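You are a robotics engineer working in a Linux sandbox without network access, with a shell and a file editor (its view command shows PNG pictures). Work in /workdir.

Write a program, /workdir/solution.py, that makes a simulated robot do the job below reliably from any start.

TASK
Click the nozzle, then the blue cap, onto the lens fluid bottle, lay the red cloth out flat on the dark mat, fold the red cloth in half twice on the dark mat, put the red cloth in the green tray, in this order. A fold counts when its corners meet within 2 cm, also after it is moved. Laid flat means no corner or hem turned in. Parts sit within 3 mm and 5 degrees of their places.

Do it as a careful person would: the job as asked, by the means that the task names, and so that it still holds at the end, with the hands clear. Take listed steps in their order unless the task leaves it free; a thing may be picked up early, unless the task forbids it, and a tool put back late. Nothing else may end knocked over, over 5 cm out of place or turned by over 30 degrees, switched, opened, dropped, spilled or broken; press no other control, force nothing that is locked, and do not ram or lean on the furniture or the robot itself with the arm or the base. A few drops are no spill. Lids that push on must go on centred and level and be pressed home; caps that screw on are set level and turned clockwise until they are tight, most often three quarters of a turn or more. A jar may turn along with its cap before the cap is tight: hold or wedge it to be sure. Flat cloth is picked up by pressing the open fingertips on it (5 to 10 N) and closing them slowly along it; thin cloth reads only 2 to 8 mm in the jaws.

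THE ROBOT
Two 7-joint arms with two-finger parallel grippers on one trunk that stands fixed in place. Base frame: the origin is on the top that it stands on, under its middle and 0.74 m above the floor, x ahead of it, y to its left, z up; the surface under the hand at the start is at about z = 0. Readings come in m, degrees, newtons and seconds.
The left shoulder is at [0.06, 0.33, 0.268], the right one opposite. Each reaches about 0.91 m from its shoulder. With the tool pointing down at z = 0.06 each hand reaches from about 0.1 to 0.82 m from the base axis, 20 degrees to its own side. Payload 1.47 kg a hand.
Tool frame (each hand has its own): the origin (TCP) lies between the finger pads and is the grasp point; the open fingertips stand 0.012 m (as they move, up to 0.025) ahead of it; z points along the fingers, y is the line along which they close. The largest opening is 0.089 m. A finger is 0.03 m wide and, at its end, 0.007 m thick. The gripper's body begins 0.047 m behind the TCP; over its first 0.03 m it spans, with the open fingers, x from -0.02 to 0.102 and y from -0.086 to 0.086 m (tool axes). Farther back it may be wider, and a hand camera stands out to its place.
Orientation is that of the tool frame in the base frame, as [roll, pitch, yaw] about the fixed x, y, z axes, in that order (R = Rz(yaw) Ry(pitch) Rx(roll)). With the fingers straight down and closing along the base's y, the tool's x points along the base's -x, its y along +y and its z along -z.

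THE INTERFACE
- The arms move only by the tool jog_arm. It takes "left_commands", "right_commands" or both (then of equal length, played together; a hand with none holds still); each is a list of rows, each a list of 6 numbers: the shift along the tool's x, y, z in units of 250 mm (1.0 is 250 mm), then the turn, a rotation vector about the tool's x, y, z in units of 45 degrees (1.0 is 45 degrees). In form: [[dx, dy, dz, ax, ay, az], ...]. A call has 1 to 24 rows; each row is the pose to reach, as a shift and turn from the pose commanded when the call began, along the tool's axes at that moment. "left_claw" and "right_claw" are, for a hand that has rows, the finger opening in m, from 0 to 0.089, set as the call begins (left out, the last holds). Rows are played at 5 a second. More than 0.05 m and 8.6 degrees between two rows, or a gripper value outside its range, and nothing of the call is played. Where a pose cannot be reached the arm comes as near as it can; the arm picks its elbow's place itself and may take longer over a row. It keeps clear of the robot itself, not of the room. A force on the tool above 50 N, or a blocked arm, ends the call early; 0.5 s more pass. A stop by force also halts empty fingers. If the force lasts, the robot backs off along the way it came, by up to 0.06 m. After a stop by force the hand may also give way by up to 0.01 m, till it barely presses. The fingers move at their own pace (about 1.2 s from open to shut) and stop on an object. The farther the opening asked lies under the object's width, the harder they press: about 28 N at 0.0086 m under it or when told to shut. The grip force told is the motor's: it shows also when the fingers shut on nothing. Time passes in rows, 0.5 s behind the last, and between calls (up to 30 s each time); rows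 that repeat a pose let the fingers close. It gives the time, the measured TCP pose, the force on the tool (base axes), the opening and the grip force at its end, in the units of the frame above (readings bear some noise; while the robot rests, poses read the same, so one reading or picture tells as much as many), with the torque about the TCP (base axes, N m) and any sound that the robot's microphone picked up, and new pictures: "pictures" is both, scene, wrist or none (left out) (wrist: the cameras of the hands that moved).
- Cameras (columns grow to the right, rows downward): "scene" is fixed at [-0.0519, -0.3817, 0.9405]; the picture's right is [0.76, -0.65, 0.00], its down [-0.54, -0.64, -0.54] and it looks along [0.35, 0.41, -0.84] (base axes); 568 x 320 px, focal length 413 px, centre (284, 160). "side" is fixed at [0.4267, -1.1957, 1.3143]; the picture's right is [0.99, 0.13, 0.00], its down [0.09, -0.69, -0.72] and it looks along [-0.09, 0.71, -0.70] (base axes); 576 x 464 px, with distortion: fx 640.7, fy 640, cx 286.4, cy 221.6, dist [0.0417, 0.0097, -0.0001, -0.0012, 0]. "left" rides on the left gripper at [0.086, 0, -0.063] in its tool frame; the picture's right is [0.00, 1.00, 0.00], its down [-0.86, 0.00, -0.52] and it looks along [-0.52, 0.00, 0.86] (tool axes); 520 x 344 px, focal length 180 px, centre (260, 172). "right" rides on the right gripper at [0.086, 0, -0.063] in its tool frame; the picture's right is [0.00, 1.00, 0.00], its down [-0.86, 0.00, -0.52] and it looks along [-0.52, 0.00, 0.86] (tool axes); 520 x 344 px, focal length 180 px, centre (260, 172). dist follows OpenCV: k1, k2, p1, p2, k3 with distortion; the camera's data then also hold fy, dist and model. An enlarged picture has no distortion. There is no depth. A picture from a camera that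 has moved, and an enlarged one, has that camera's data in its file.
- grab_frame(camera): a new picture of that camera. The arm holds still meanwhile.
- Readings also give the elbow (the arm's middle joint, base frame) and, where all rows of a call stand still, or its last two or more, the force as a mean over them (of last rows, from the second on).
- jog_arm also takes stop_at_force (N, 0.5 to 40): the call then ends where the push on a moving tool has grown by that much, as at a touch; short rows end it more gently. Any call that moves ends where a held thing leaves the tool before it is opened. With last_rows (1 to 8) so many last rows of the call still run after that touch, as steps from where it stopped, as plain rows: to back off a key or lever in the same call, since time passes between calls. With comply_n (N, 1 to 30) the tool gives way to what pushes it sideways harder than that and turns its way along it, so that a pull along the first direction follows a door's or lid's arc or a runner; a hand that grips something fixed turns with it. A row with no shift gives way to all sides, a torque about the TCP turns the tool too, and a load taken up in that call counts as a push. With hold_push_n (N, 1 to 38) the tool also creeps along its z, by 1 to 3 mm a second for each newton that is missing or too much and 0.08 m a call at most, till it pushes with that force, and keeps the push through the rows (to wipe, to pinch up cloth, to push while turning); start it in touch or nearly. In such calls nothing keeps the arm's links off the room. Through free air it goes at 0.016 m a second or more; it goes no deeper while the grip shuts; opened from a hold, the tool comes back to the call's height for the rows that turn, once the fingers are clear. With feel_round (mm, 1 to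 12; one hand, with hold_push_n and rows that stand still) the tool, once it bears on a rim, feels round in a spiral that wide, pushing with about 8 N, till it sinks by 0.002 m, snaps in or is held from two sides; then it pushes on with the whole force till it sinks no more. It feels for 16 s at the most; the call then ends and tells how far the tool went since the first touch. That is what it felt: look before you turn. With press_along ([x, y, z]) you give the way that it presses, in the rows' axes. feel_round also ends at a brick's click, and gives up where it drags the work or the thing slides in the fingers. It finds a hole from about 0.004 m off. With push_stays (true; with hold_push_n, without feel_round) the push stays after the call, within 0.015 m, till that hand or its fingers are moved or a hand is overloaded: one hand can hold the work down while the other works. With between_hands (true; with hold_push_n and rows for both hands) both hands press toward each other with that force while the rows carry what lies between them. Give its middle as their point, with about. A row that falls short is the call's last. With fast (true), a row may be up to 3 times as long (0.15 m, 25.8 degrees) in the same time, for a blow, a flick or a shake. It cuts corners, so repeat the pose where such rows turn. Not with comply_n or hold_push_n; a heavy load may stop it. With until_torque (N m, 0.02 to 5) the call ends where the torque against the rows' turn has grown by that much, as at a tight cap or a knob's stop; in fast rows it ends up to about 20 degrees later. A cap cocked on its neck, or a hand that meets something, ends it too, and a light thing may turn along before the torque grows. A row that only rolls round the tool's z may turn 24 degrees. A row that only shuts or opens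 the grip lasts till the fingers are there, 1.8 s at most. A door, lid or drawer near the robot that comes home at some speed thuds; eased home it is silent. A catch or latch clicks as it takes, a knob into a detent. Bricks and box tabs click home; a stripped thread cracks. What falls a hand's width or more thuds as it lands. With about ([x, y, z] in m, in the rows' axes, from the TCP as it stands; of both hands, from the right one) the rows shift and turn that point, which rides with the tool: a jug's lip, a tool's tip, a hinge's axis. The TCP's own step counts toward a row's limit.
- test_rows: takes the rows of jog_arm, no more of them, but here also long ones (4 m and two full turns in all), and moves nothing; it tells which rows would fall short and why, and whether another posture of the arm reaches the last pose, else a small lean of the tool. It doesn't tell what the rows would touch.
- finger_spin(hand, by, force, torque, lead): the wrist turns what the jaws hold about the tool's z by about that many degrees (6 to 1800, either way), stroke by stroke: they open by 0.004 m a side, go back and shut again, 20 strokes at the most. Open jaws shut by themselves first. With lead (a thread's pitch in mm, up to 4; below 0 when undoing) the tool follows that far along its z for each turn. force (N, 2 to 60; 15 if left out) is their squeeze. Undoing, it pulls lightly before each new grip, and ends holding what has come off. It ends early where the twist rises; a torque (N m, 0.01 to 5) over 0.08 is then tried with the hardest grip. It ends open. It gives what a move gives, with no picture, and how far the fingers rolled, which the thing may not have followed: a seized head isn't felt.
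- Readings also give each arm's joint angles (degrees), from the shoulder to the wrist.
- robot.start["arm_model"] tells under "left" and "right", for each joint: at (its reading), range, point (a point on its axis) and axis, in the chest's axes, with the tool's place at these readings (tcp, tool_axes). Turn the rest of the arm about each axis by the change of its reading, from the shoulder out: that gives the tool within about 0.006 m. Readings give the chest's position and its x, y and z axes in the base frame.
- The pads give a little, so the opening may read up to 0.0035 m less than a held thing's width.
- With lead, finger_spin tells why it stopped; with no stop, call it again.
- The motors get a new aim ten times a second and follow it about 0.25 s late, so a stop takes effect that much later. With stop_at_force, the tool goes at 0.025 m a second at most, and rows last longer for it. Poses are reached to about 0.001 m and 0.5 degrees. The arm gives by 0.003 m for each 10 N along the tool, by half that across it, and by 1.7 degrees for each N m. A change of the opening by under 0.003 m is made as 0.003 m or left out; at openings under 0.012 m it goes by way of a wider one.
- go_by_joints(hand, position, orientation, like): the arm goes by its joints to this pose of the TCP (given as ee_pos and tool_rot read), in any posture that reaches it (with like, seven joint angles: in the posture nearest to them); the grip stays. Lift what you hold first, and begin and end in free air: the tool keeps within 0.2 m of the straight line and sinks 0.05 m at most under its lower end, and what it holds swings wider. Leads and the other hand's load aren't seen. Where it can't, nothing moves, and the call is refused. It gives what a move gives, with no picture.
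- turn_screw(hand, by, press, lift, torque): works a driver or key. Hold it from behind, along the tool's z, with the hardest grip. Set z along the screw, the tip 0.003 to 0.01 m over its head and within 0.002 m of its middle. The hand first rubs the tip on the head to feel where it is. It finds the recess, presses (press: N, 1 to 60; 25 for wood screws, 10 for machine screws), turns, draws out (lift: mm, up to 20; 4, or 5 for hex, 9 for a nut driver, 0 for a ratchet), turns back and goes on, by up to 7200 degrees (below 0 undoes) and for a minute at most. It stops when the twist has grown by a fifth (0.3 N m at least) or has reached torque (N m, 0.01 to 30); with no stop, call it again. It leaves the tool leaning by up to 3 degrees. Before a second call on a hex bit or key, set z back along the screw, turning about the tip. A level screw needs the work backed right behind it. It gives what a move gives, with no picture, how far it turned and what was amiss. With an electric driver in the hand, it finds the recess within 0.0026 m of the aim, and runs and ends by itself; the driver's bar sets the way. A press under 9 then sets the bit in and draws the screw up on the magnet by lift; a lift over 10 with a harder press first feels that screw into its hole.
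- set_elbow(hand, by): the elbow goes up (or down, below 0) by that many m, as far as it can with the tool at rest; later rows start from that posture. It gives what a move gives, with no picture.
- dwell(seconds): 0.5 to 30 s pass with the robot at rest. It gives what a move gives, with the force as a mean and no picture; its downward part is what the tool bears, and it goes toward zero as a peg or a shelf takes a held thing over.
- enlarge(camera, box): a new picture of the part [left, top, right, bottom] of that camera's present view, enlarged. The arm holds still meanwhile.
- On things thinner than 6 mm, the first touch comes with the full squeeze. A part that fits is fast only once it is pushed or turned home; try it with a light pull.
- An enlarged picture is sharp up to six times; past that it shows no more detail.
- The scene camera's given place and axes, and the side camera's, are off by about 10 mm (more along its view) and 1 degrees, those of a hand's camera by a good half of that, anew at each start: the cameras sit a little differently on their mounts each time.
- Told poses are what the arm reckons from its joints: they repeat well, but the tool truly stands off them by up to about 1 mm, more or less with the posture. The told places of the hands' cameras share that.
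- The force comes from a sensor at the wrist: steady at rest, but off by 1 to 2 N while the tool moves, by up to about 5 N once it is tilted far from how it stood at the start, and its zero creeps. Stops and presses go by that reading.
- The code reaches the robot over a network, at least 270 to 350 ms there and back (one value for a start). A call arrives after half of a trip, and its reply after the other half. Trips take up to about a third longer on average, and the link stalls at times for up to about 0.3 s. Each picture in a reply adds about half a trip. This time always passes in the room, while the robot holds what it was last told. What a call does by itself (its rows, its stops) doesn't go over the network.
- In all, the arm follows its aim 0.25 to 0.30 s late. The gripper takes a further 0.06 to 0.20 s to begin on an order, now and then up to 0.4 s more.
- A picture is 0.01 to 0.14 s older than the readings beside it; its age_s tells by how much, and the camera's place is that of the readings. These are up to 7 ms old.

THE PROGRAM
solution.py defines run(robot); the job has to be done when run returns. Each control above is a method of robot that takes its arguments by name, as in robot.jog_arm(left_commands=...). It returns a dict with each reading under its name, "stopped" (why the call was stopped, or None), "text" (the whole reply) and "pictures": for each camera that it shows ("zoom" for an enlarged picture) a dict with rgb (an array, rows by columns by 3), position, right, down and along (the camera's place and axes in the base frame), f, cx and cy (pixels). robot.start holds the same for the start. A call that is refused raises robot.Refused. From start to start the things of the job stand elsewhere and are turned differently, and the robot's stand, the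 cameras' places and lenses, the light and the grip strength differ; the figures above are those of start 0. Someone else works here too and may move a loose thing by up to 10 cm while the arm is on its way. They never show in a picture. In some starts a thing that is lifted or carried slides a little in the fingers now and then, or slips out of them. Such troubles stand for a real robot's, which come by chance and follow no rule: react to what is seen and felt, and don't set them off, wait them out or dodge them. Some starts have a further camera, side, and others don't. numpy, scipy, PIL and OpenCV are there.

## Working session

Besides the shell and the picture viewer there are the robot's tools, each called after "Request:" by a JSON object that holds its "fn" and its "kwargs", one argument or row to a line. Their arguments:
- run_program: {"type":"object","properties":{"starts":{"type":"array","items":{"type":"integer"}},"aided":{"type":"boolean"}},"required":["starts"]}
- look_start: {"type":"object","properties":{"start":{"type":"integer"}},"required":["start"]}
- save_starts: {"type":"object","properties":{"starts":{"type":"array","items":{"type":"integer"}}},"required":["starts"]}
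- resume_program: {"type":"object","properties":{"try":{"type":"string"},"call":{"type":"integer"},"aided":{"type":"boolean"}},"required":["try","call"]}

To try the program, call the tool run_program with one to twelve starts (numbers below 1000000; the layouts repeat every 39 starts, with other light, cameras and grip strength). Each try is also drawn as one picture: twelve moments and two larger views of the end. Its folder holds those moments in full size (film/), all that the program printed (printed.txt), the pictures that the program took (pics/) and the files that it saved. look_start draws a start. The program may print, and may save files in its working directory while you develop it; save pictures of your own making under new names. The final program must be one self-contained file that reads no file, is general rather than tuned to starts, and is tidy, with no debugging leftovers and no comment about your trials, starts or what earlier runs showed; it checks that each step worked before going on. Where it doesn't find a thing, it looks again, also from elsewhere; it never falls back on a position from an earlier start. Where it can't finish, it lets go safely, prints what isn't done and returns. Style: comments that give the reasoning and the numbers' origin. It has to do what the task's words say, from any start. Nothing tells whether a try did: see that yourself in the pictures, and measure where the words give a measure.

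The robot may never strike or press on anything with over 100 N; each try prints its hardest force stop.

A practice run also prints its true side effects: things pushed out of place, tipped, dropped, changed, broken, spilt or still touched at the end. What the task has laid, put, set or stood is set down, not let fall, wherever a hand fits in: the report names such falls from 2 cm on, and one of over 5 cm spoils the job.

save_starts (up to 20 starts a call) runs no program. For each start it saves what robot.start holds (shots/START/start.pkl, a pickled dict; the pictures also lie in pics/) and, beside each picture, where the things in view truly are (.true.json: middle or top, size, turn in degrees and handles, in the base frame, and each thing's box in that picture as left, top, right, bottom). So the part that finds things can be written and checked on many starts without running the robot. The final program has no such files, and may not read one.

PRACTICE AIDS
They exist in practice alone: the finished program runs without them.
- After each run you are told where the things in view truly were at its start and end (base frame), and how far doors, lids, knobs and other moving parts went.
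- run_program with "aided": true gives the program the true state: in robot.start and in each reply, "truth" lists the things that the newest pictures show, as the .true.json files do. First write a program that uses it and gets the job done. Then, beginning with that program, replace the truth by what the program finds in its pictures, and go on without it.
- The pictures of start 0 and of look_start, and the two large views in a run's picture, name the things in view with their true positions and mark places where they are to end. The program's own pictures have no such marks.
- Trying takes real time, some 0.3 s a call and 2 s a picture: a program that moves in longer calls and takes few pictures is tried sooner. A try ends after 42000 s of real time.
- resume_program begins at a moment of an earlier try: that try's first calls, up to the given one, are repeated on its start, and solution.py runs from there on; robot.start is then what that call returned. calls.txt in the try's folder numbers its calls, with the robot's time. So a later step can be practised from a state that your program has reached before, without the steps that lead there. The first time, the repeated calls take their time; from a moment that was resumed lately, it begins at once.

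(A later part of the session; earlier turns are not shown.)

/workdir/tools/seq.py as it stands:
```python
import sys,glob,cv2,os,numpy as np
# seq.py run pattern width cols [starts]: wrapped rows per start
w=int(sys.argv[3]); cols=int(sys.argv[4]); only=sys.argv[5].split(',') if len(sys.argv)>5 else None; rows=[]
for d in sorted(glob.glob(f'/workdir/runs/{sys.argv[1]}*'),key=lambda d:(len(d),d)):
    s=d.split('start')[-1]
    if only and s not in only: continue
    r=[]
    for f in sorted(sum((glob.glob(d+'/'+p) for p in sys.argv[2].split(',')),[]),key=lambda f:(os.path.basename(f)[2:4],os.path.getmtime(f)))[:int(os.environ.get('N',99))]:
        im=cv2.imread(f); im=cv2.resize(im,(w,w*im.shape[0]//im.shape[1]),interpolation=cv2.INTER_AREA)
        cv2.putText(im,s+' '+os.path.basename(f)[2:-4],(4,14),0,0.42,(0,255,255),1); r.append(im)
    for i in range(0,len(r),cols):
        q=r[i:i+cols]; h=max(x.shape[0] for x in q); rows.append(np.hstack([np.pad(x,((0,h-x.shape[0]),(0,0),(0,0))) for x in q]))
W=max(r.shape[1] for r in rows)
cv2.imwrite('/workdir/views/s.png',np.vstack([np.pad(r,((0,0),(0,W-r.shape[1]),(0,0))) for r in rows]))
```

View /workdir/views/s.png

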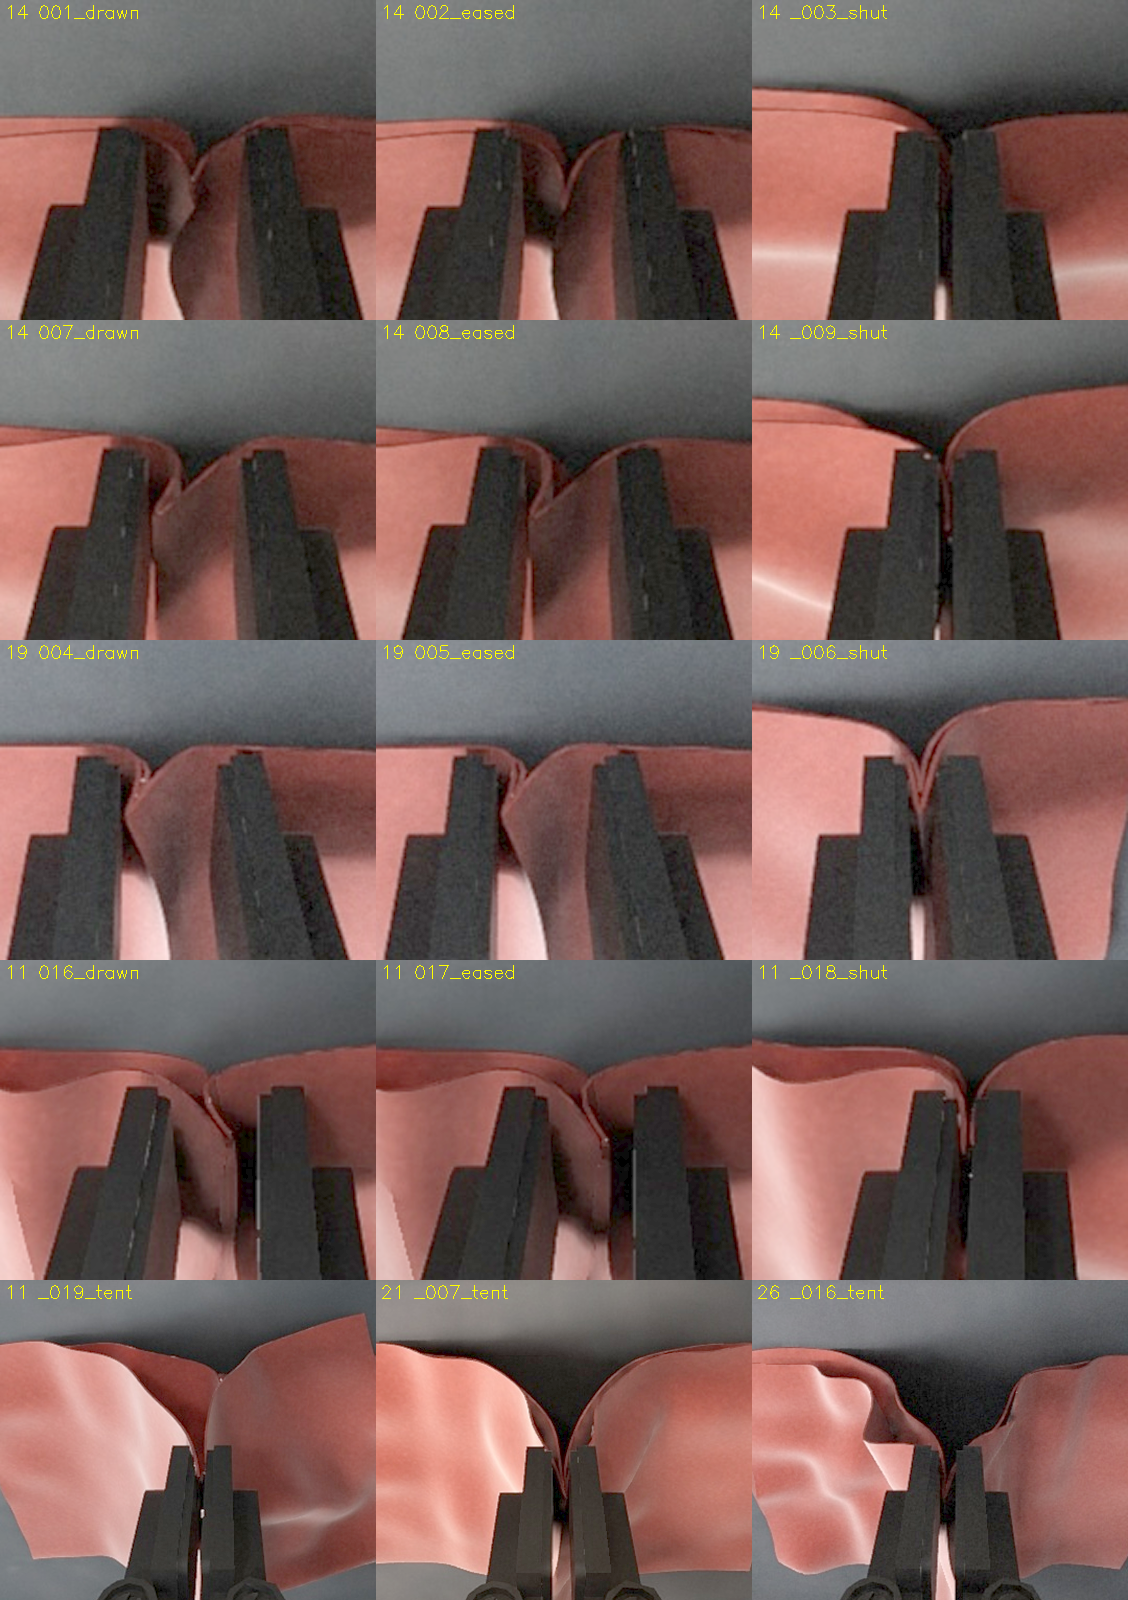

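```bash
cd /workdir && sed -n '/def pinch_strip/,/def closed_side/p' dev/fold_v6.py; sed -n '/def pinch_strip/,/def closed_side/p' dev/fold_v5.py; ls runs/046_start7/p_* runs/046_start14/p_*; python3 - <<'E'
import cv2,numpy as np,glob
ims=[]
for s in (7,14,21,26,11):
  fs=sorted(glob.glob(f'runs/046_start{s}/p_*'))[:5]
  for f in fs:
    im=cv2.imread(f)
    im=cv2.resize(im[50:270,130:390] if 'tent' not in f else im[0:306,80:440],(376,320),interpolation=cv2.INTER_CUBIC)
    im=(255*(im/255.)**0.55).astype(np.uint8); cv2.putText(im,str(s)+' '+f.split('p_')[-1][:-4],(4,18),0,0.6,(0,255,255),1); ims.append(im)
  while len(ims)%5: ims.append(0*ims[0])
cv2.imwrite('views/s.png',np.vstack([np.hstack(ims[i:i+5]) for i in range(0,len(ims),5)]))
E
```

```text
    def pinch_strip(self, poses, across):
        """Pinch both layers of the strip: the left hand at its closed edge, the right at its open one.

        At the open edge the lower layer would stay behind. So the left hand goes first and pulls its
        ridge lightly, which makes both layers rise alike between the right hand's fingers. These
        gather twice, as one stroke leaves the inner ridge too low to be held.
        """
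        bench, right = self.bench, {"right": poses["right"]}
        first, second = V.pick("p2", ((0.012, 0.046), (0.012, 0.046), (0.012, 0.040)))
        self.hover(poses)
        self.set_on(poses, RIDGE)
        bench.stay(right, 3, hold_push_n=9)
        self.raise_ridge({"left": poses["left"]}, 8, 2)
        for stroke, (start, stop) in enumerate(((RIDGE, first), (second, 0.0055))):
            if stroke:
                bench.move({"right": poses["right"].but(z=FINGERTIP + 0.009)}, rest=1)
                bench.stay(right, 2, claw=start)
                offsets(self, "again", -left_of(across)); peek(self, "again")  #DEV
                bench.touch("right", poses["right"])
                bench.stay(right, 3, hold_push_n=9)
            bench.shift(["left"], up=0.025 + stroke * CELL + FINGERTIP - bench.aim["left"].z, speed=0.05, stop_at_force=2.5)
            bench.shift(["left"], across * 0.015, speed=0.01, stop_at_force=2)
            offsets(self, "seeded", -left_of(across)); peek(self, "seeded")  #DEV
            self.draw_in(right, 9, 3, start, stop)
            offsets(self, "drawn", -left_of(across)); peek(self, "drawn")  #DEV
        bench.stay(right, claw=0.0)
        bench.move({"left": poses["left"].but(z=0.045 + CELL), "right": poses["right"].but(z=0.045)}, speed=0.06, rest=1)
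        LOG("PINCH", [(h, bench.opening(h), bench.reading[h + "_grasp_force"]) for h in HANDS])  #DEV

    @staticmethod
    def closed_side(shape, front):
    def pinch_strip(self, poses, across):
        """Pinch both layers of the strip: the left hand at its closed edge, the right at its open one.

        At the open edge the lower layer would stay behind. So the left hand goes first and pulls its
        ridge lightly, which makes both layers rise alike between the right hand's fingers.
        """
        bench = self.bench
        push, taut = V.pick("p2", ((9, 0), (9, 1), (16, 0), (16, 1), (16, 1)))
        self.hover(poses)
        self.set_on(poses, RIDGE)
        bench.stay(["right"], 3, hold_push_n=push)
        self.raise_ridge({"left": poses["left"]}, 8, 2)
        bench.shift(["left"], up=0.025, speed=0.05, stop_at_force=2.5)
        bench.shift(["left"], across * 0.015, speed=0.01, stop_at_force=2)
        for opening in np.linspace(RIDGE, 0.0055, 4)[1:]:
            if taut:
                bench.shift(["left"], across * (0.002 if opening > 0.03 else 0.001), rest=1)
            offsets(self, "step", -left_of(across)); peek(self, "step%.0f" % (1000 * opening))  #DEV
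            bench.move({"right": poses["right"].but(z=bench.aim["right"].z)}, rest=1, hold_push_n=push, claw=opening)
        bench.stay(["right"], claw=0.0)
        bench.move({hand: pose.but(z=0.05) for hand, pose in poses.items()}, speed=0.06, rest=1)
        LOG("PINCH", [(h, bench.opening(h), bench.reading[h + "_grasp_force"]) for h in HANDS])  #DEV

    @staticmethod
    def closed_side(shape, front):
runs/046_start14/p_001_seeded.jpg
runs/046_start14/p_002_drawn.jpg
runs/046_start14/p_003_again.jpg
runs/046_start14/p_004_seeded.jpg
runs/046_start14/p_005_drawn.jpg
runs/046_start14/p_006_z50.jpg
runs/046_start14/p_007_tent.jpg
runs/046_start14/p_008_hung.jpg
runs/046_start14/p_009_laid.jpg
runs/046_start14/p_010_c1.jpg
runs/046_start14/p_011_c2.jpg
runs/046_start7/p_001_seeded.jpg
runs/046_start7/p_002_drawn.jpg
runs/046_start7/p_003_again.jpg
runs/046_start7/p_004_seeded.jpg
runs/046_start7/p_005_drawn.jpg
runs/046_start7/p_006_z50.jpg
runs/046_start7/p_007_tent.jpg
runs/046_start7/p_008_hung.jpg
runs/046_start7/p_009_laid.jpg
runs/046_start7/p_010_c1.jpg
runs/046_start7/p_011_c2.jpg
```

View /workdir/views/s.png

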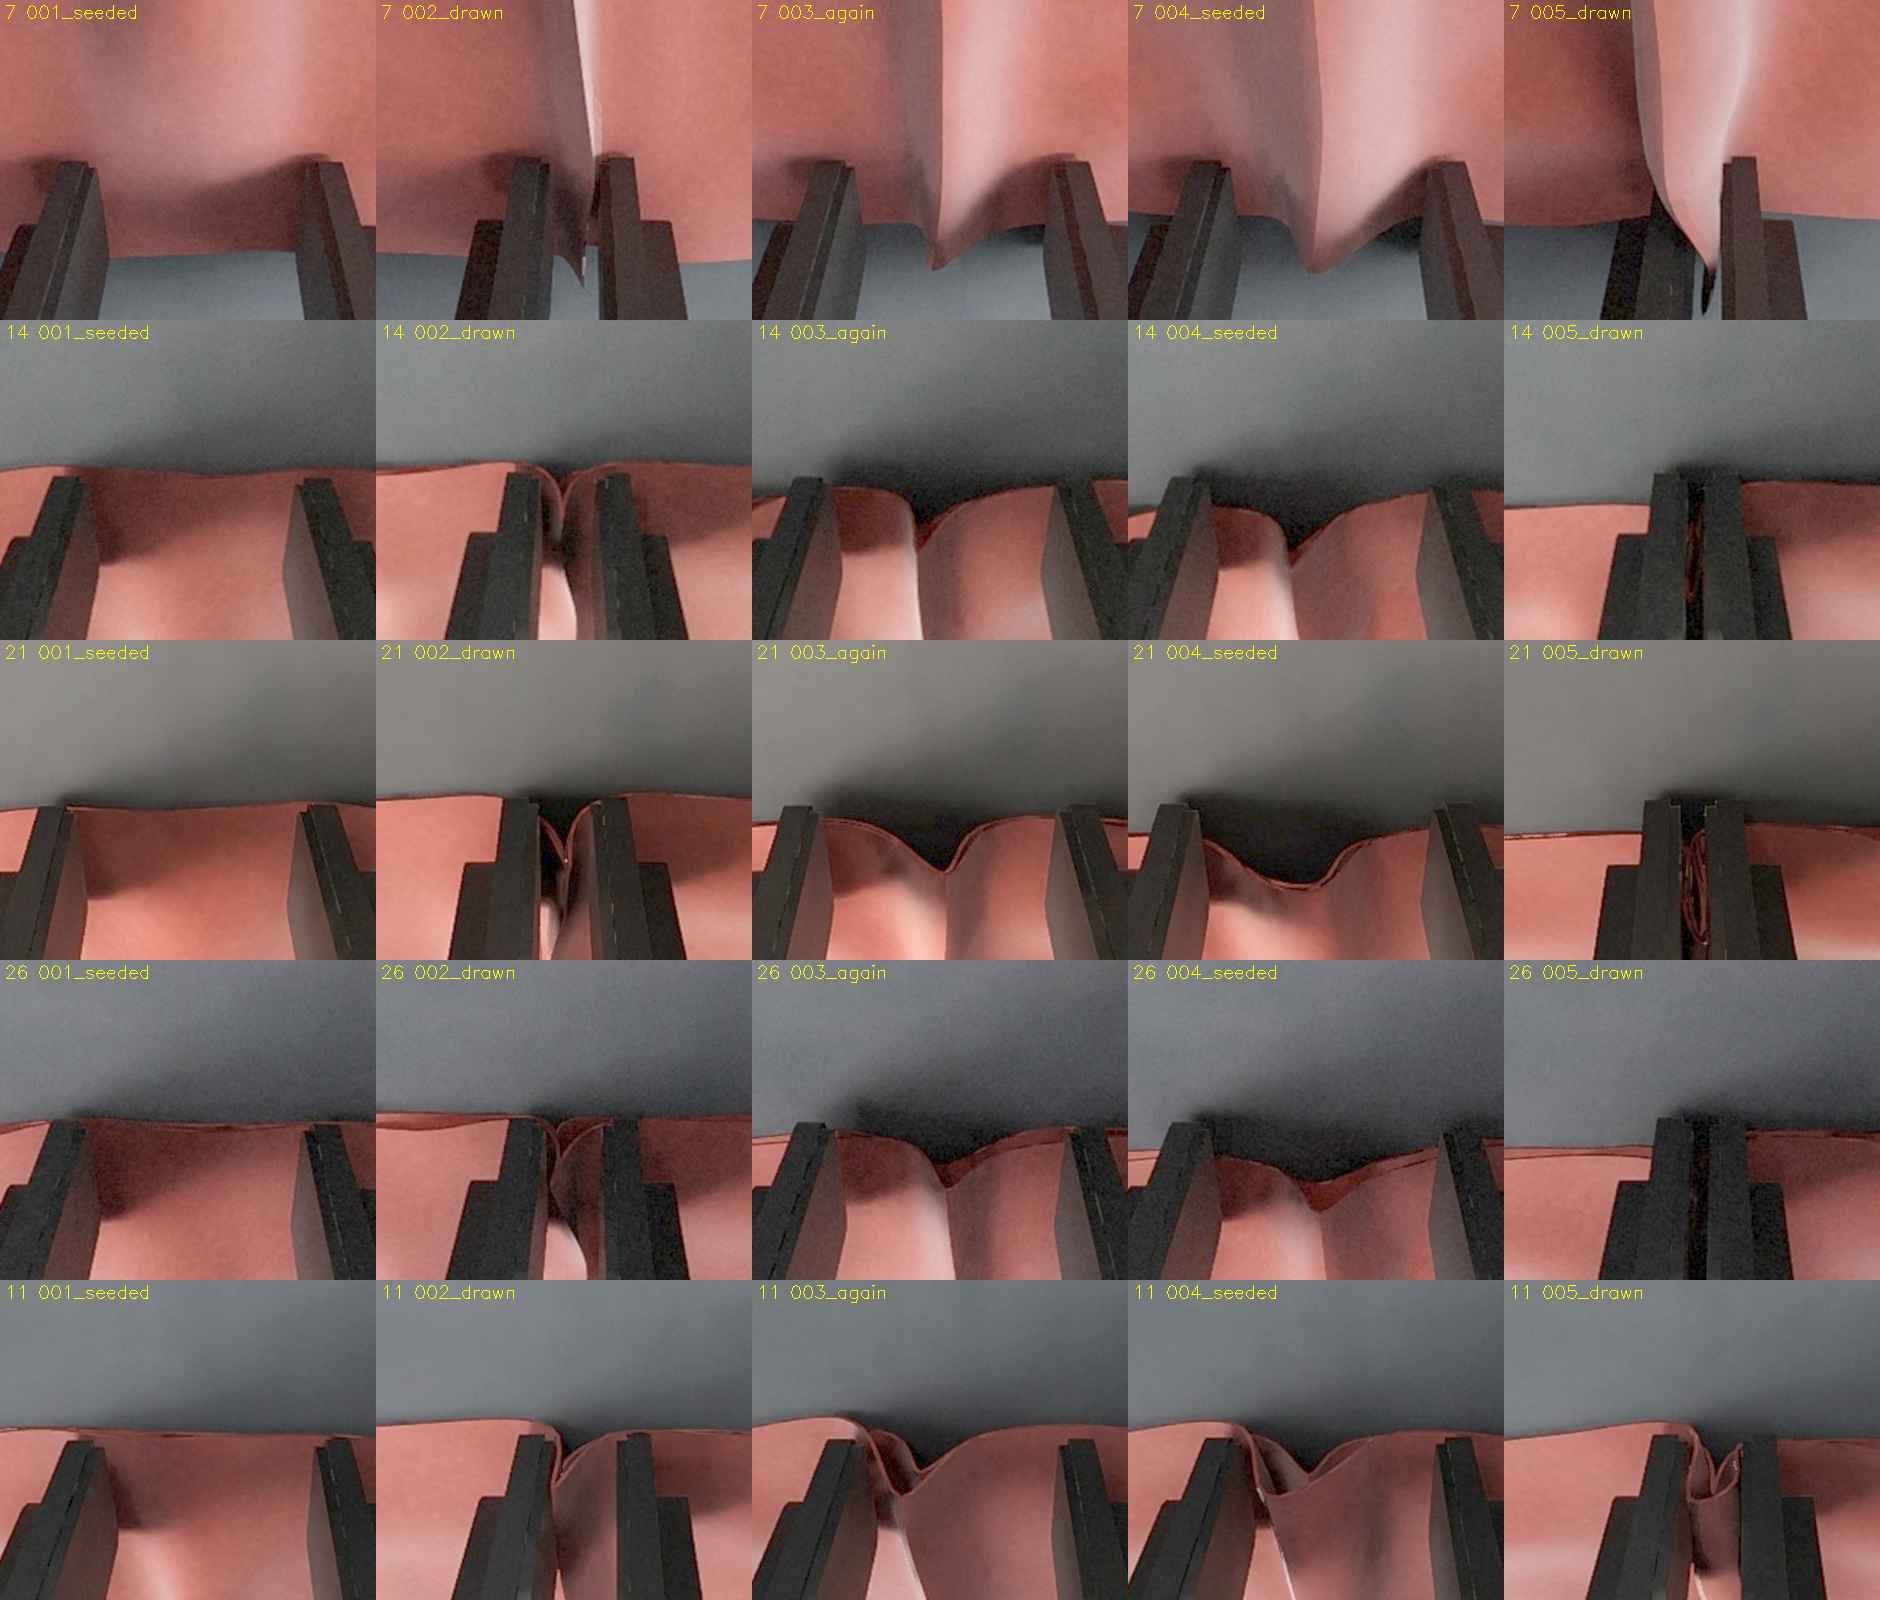

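```bash
cd /workdir && for s in 7 14 21 26 11 19 25 28; do grep -E "^OFF (before 2|again)" runs/046_start$s/log.txt | head -2 | cut -c1-60 | tr '\n' ' '; echo; done; N=18 python3 tools/seq.py 047 'v_*flat*' 210 9 12,22,28,14
```

```text
OFF before 2 e [147, 147, -146, -147] u [-74, -78, -77, -74] OFF again 2 e [137, 136, -137, -137] u [-64, -68, -68, -65]  
OFF before 2 e [148, 150, -148, -141] u [-70, -72, -76, -73] OFF again 2 e [136, 136, -130, -126] u [-64, -64, -75, -72]  
OFF before 2 e [147, 151, -146, -146] u [-73, -74, -73, -67] OFF again 2 e [139, 142, -135, -134] u [-60, -59, -65, -61]  
OFF before 2 e [148, 146, -145, -138] u [-69, -70, -74, -60] OFF again 2 e [141, 138, -133, -126] u [-57, -57, -68, -55]  
OFF before 2 e [141, 151, -143, -150] u [-77, -78, -70, -67] OFF again 2 e [140, 144, -123, -131] u [-57, -59, -72, -71]  
OFF before 2 e [141, 147, -144, -153] u [-65, -69, -71, -65] OFF again 2 e [138, 136, -135, -145] u [-53, -59, -60, -56]  
OFF before 2 e [146, 148, -146, -146] u [-77, -79, -74, -69] OFF again 2 e [141, 142, -134, -133] u [-58, -60, -68, -64]  
OFF before 2 e [150, 153, -142, -143] u [-73, -73, -77, -62] OFF again 2 e [143, 144, -138, -136] u [-58, -55, -66, -62]  
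```

View /workdir/views/s.png

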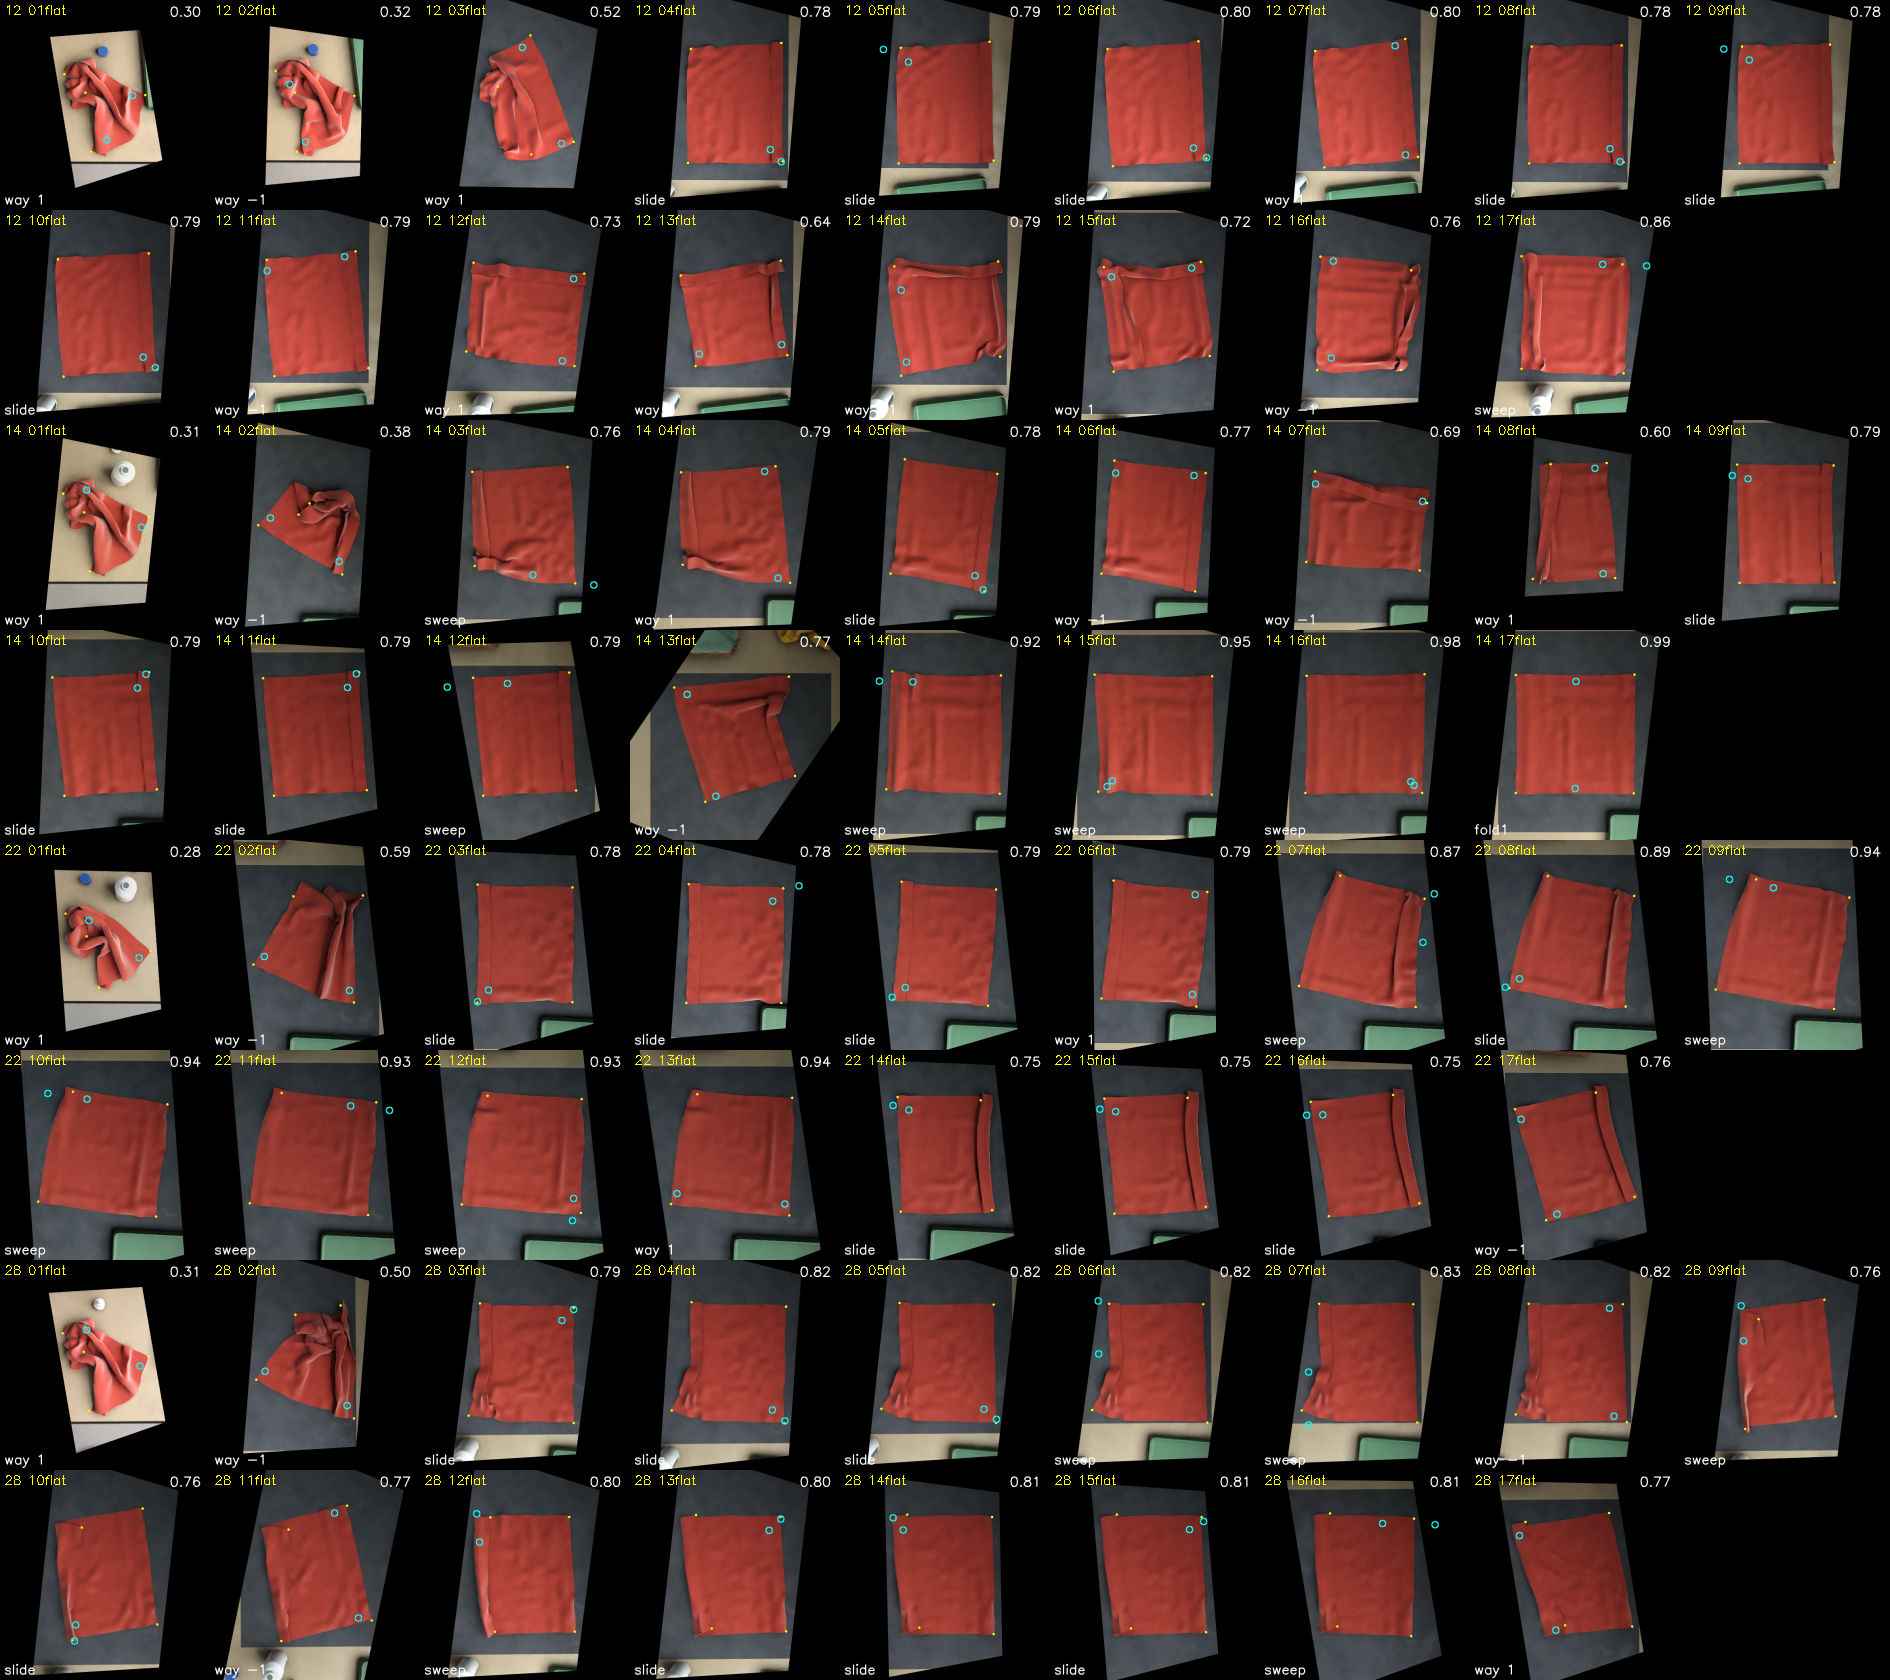

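```bash
cd /workdir && N=11 python3 tools/seq.py 047 'v_*flat*' 172 11 7,11,26,25,3,19,23,21
```

```text
(no output)
```

View /workdir/views/s.png

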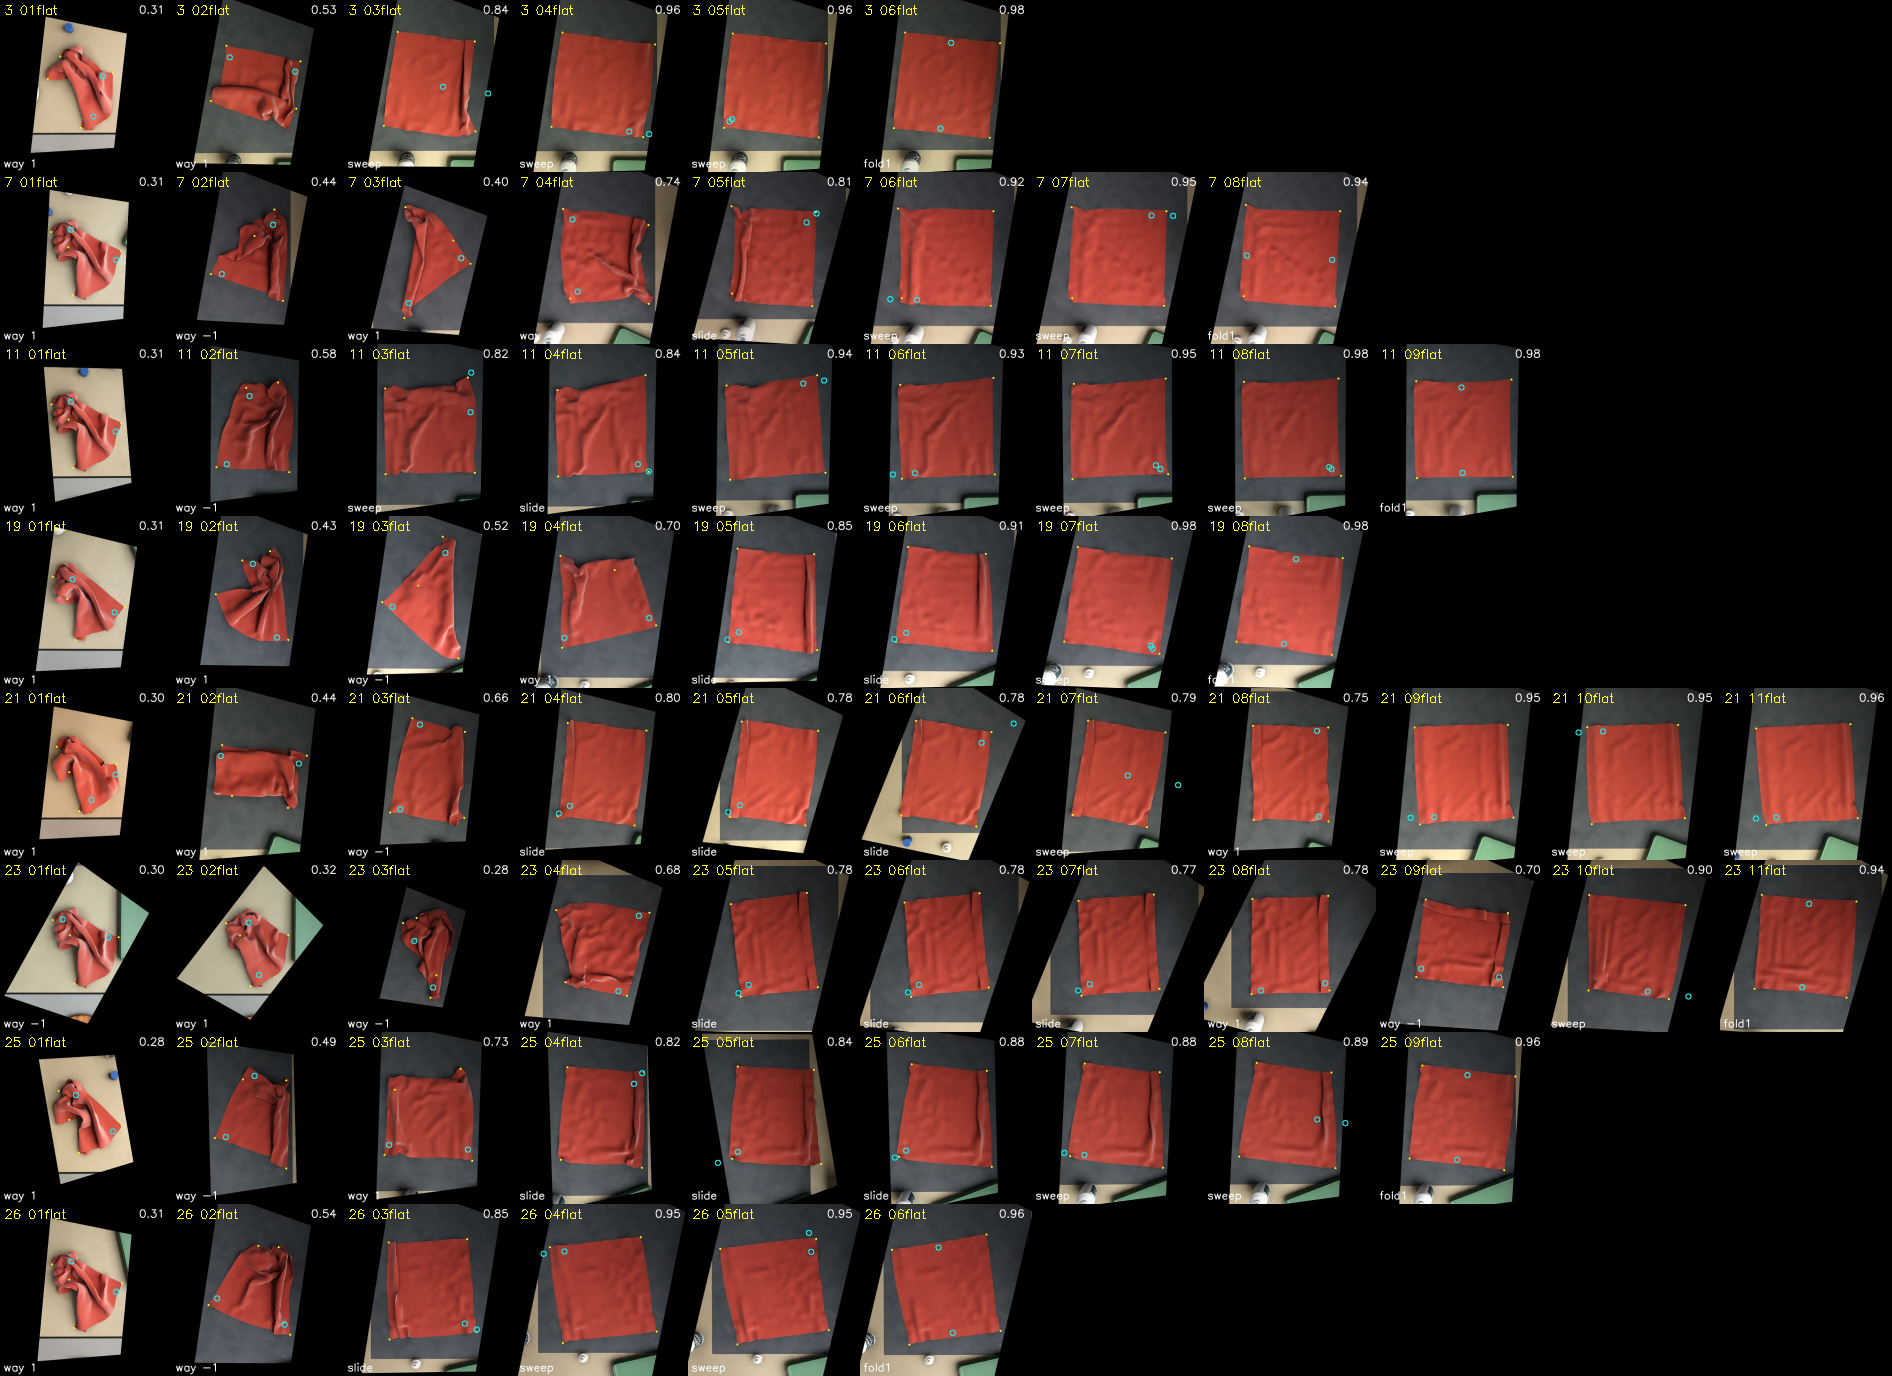

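```bash
cd /workdir && sed -n '/def lay_path/,/def pull_taut/p' dev/flatten_v5.py; grep -n "self.carry(lay\|unpinch(HANDS, " dev/flatten_v5.py; python3 - <<'E'
import glob,cv2,numpy as np,re
ims=[]
for d in sorted(glob.glob('runs/04[56]_start*')):
    L=open(d+'/log.txt').read().split('\n'); taut=False; over=False
    for l in L:
        if l.startswith('PAIR'): over='True' in l
        if l.startswith('TAUT') and 'left' in l and 'right' in l: taut=True
        if l.startswith('LOOK'):
            n=int(l.split()[1]); op=float(l.split('open ')[1].split()[0])
            if taut and not over and op>0.74:
                im=cv2.imread(glob.glob(f'{d}/v_{n:02d}*')[0]); im=cv2.resize(im[60:460,60:460],(236,236)); cv2.putText(im,f'{d[5:8]}/{d.split("start")[1]}#{n} {op}',(2,14),0,.5,(0,255,255),1); ims.append(im)
            taut=False
print(len(ims)); ims=ims[:48]
while len(ims)%8: ims.append(0*ims[0])
cv2.imwrite('views/s.png',np.vstack([np.hstack(ims[i:i+8]) for i in range(0,len(ims),8)]))
E
```

```text
    def lay_path(poses, way, y):
        """The cloth hangs 0.245 m long; drawing it 0.04 m farther than that pulls it straight."""
        return [carried(upright(poses), np.array([midpoint(poses)[0] + way * run, y]), z)
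                for run, z in ((0.02, 0.31), (0.245, 0.07), (0.29, 0.045), (0.285, 0.03))]

    def pull_taut(self):
253:        self.carry(lay, speed=0.15)
255:        self.unpinch(HANDS, (way, 0))
52
```

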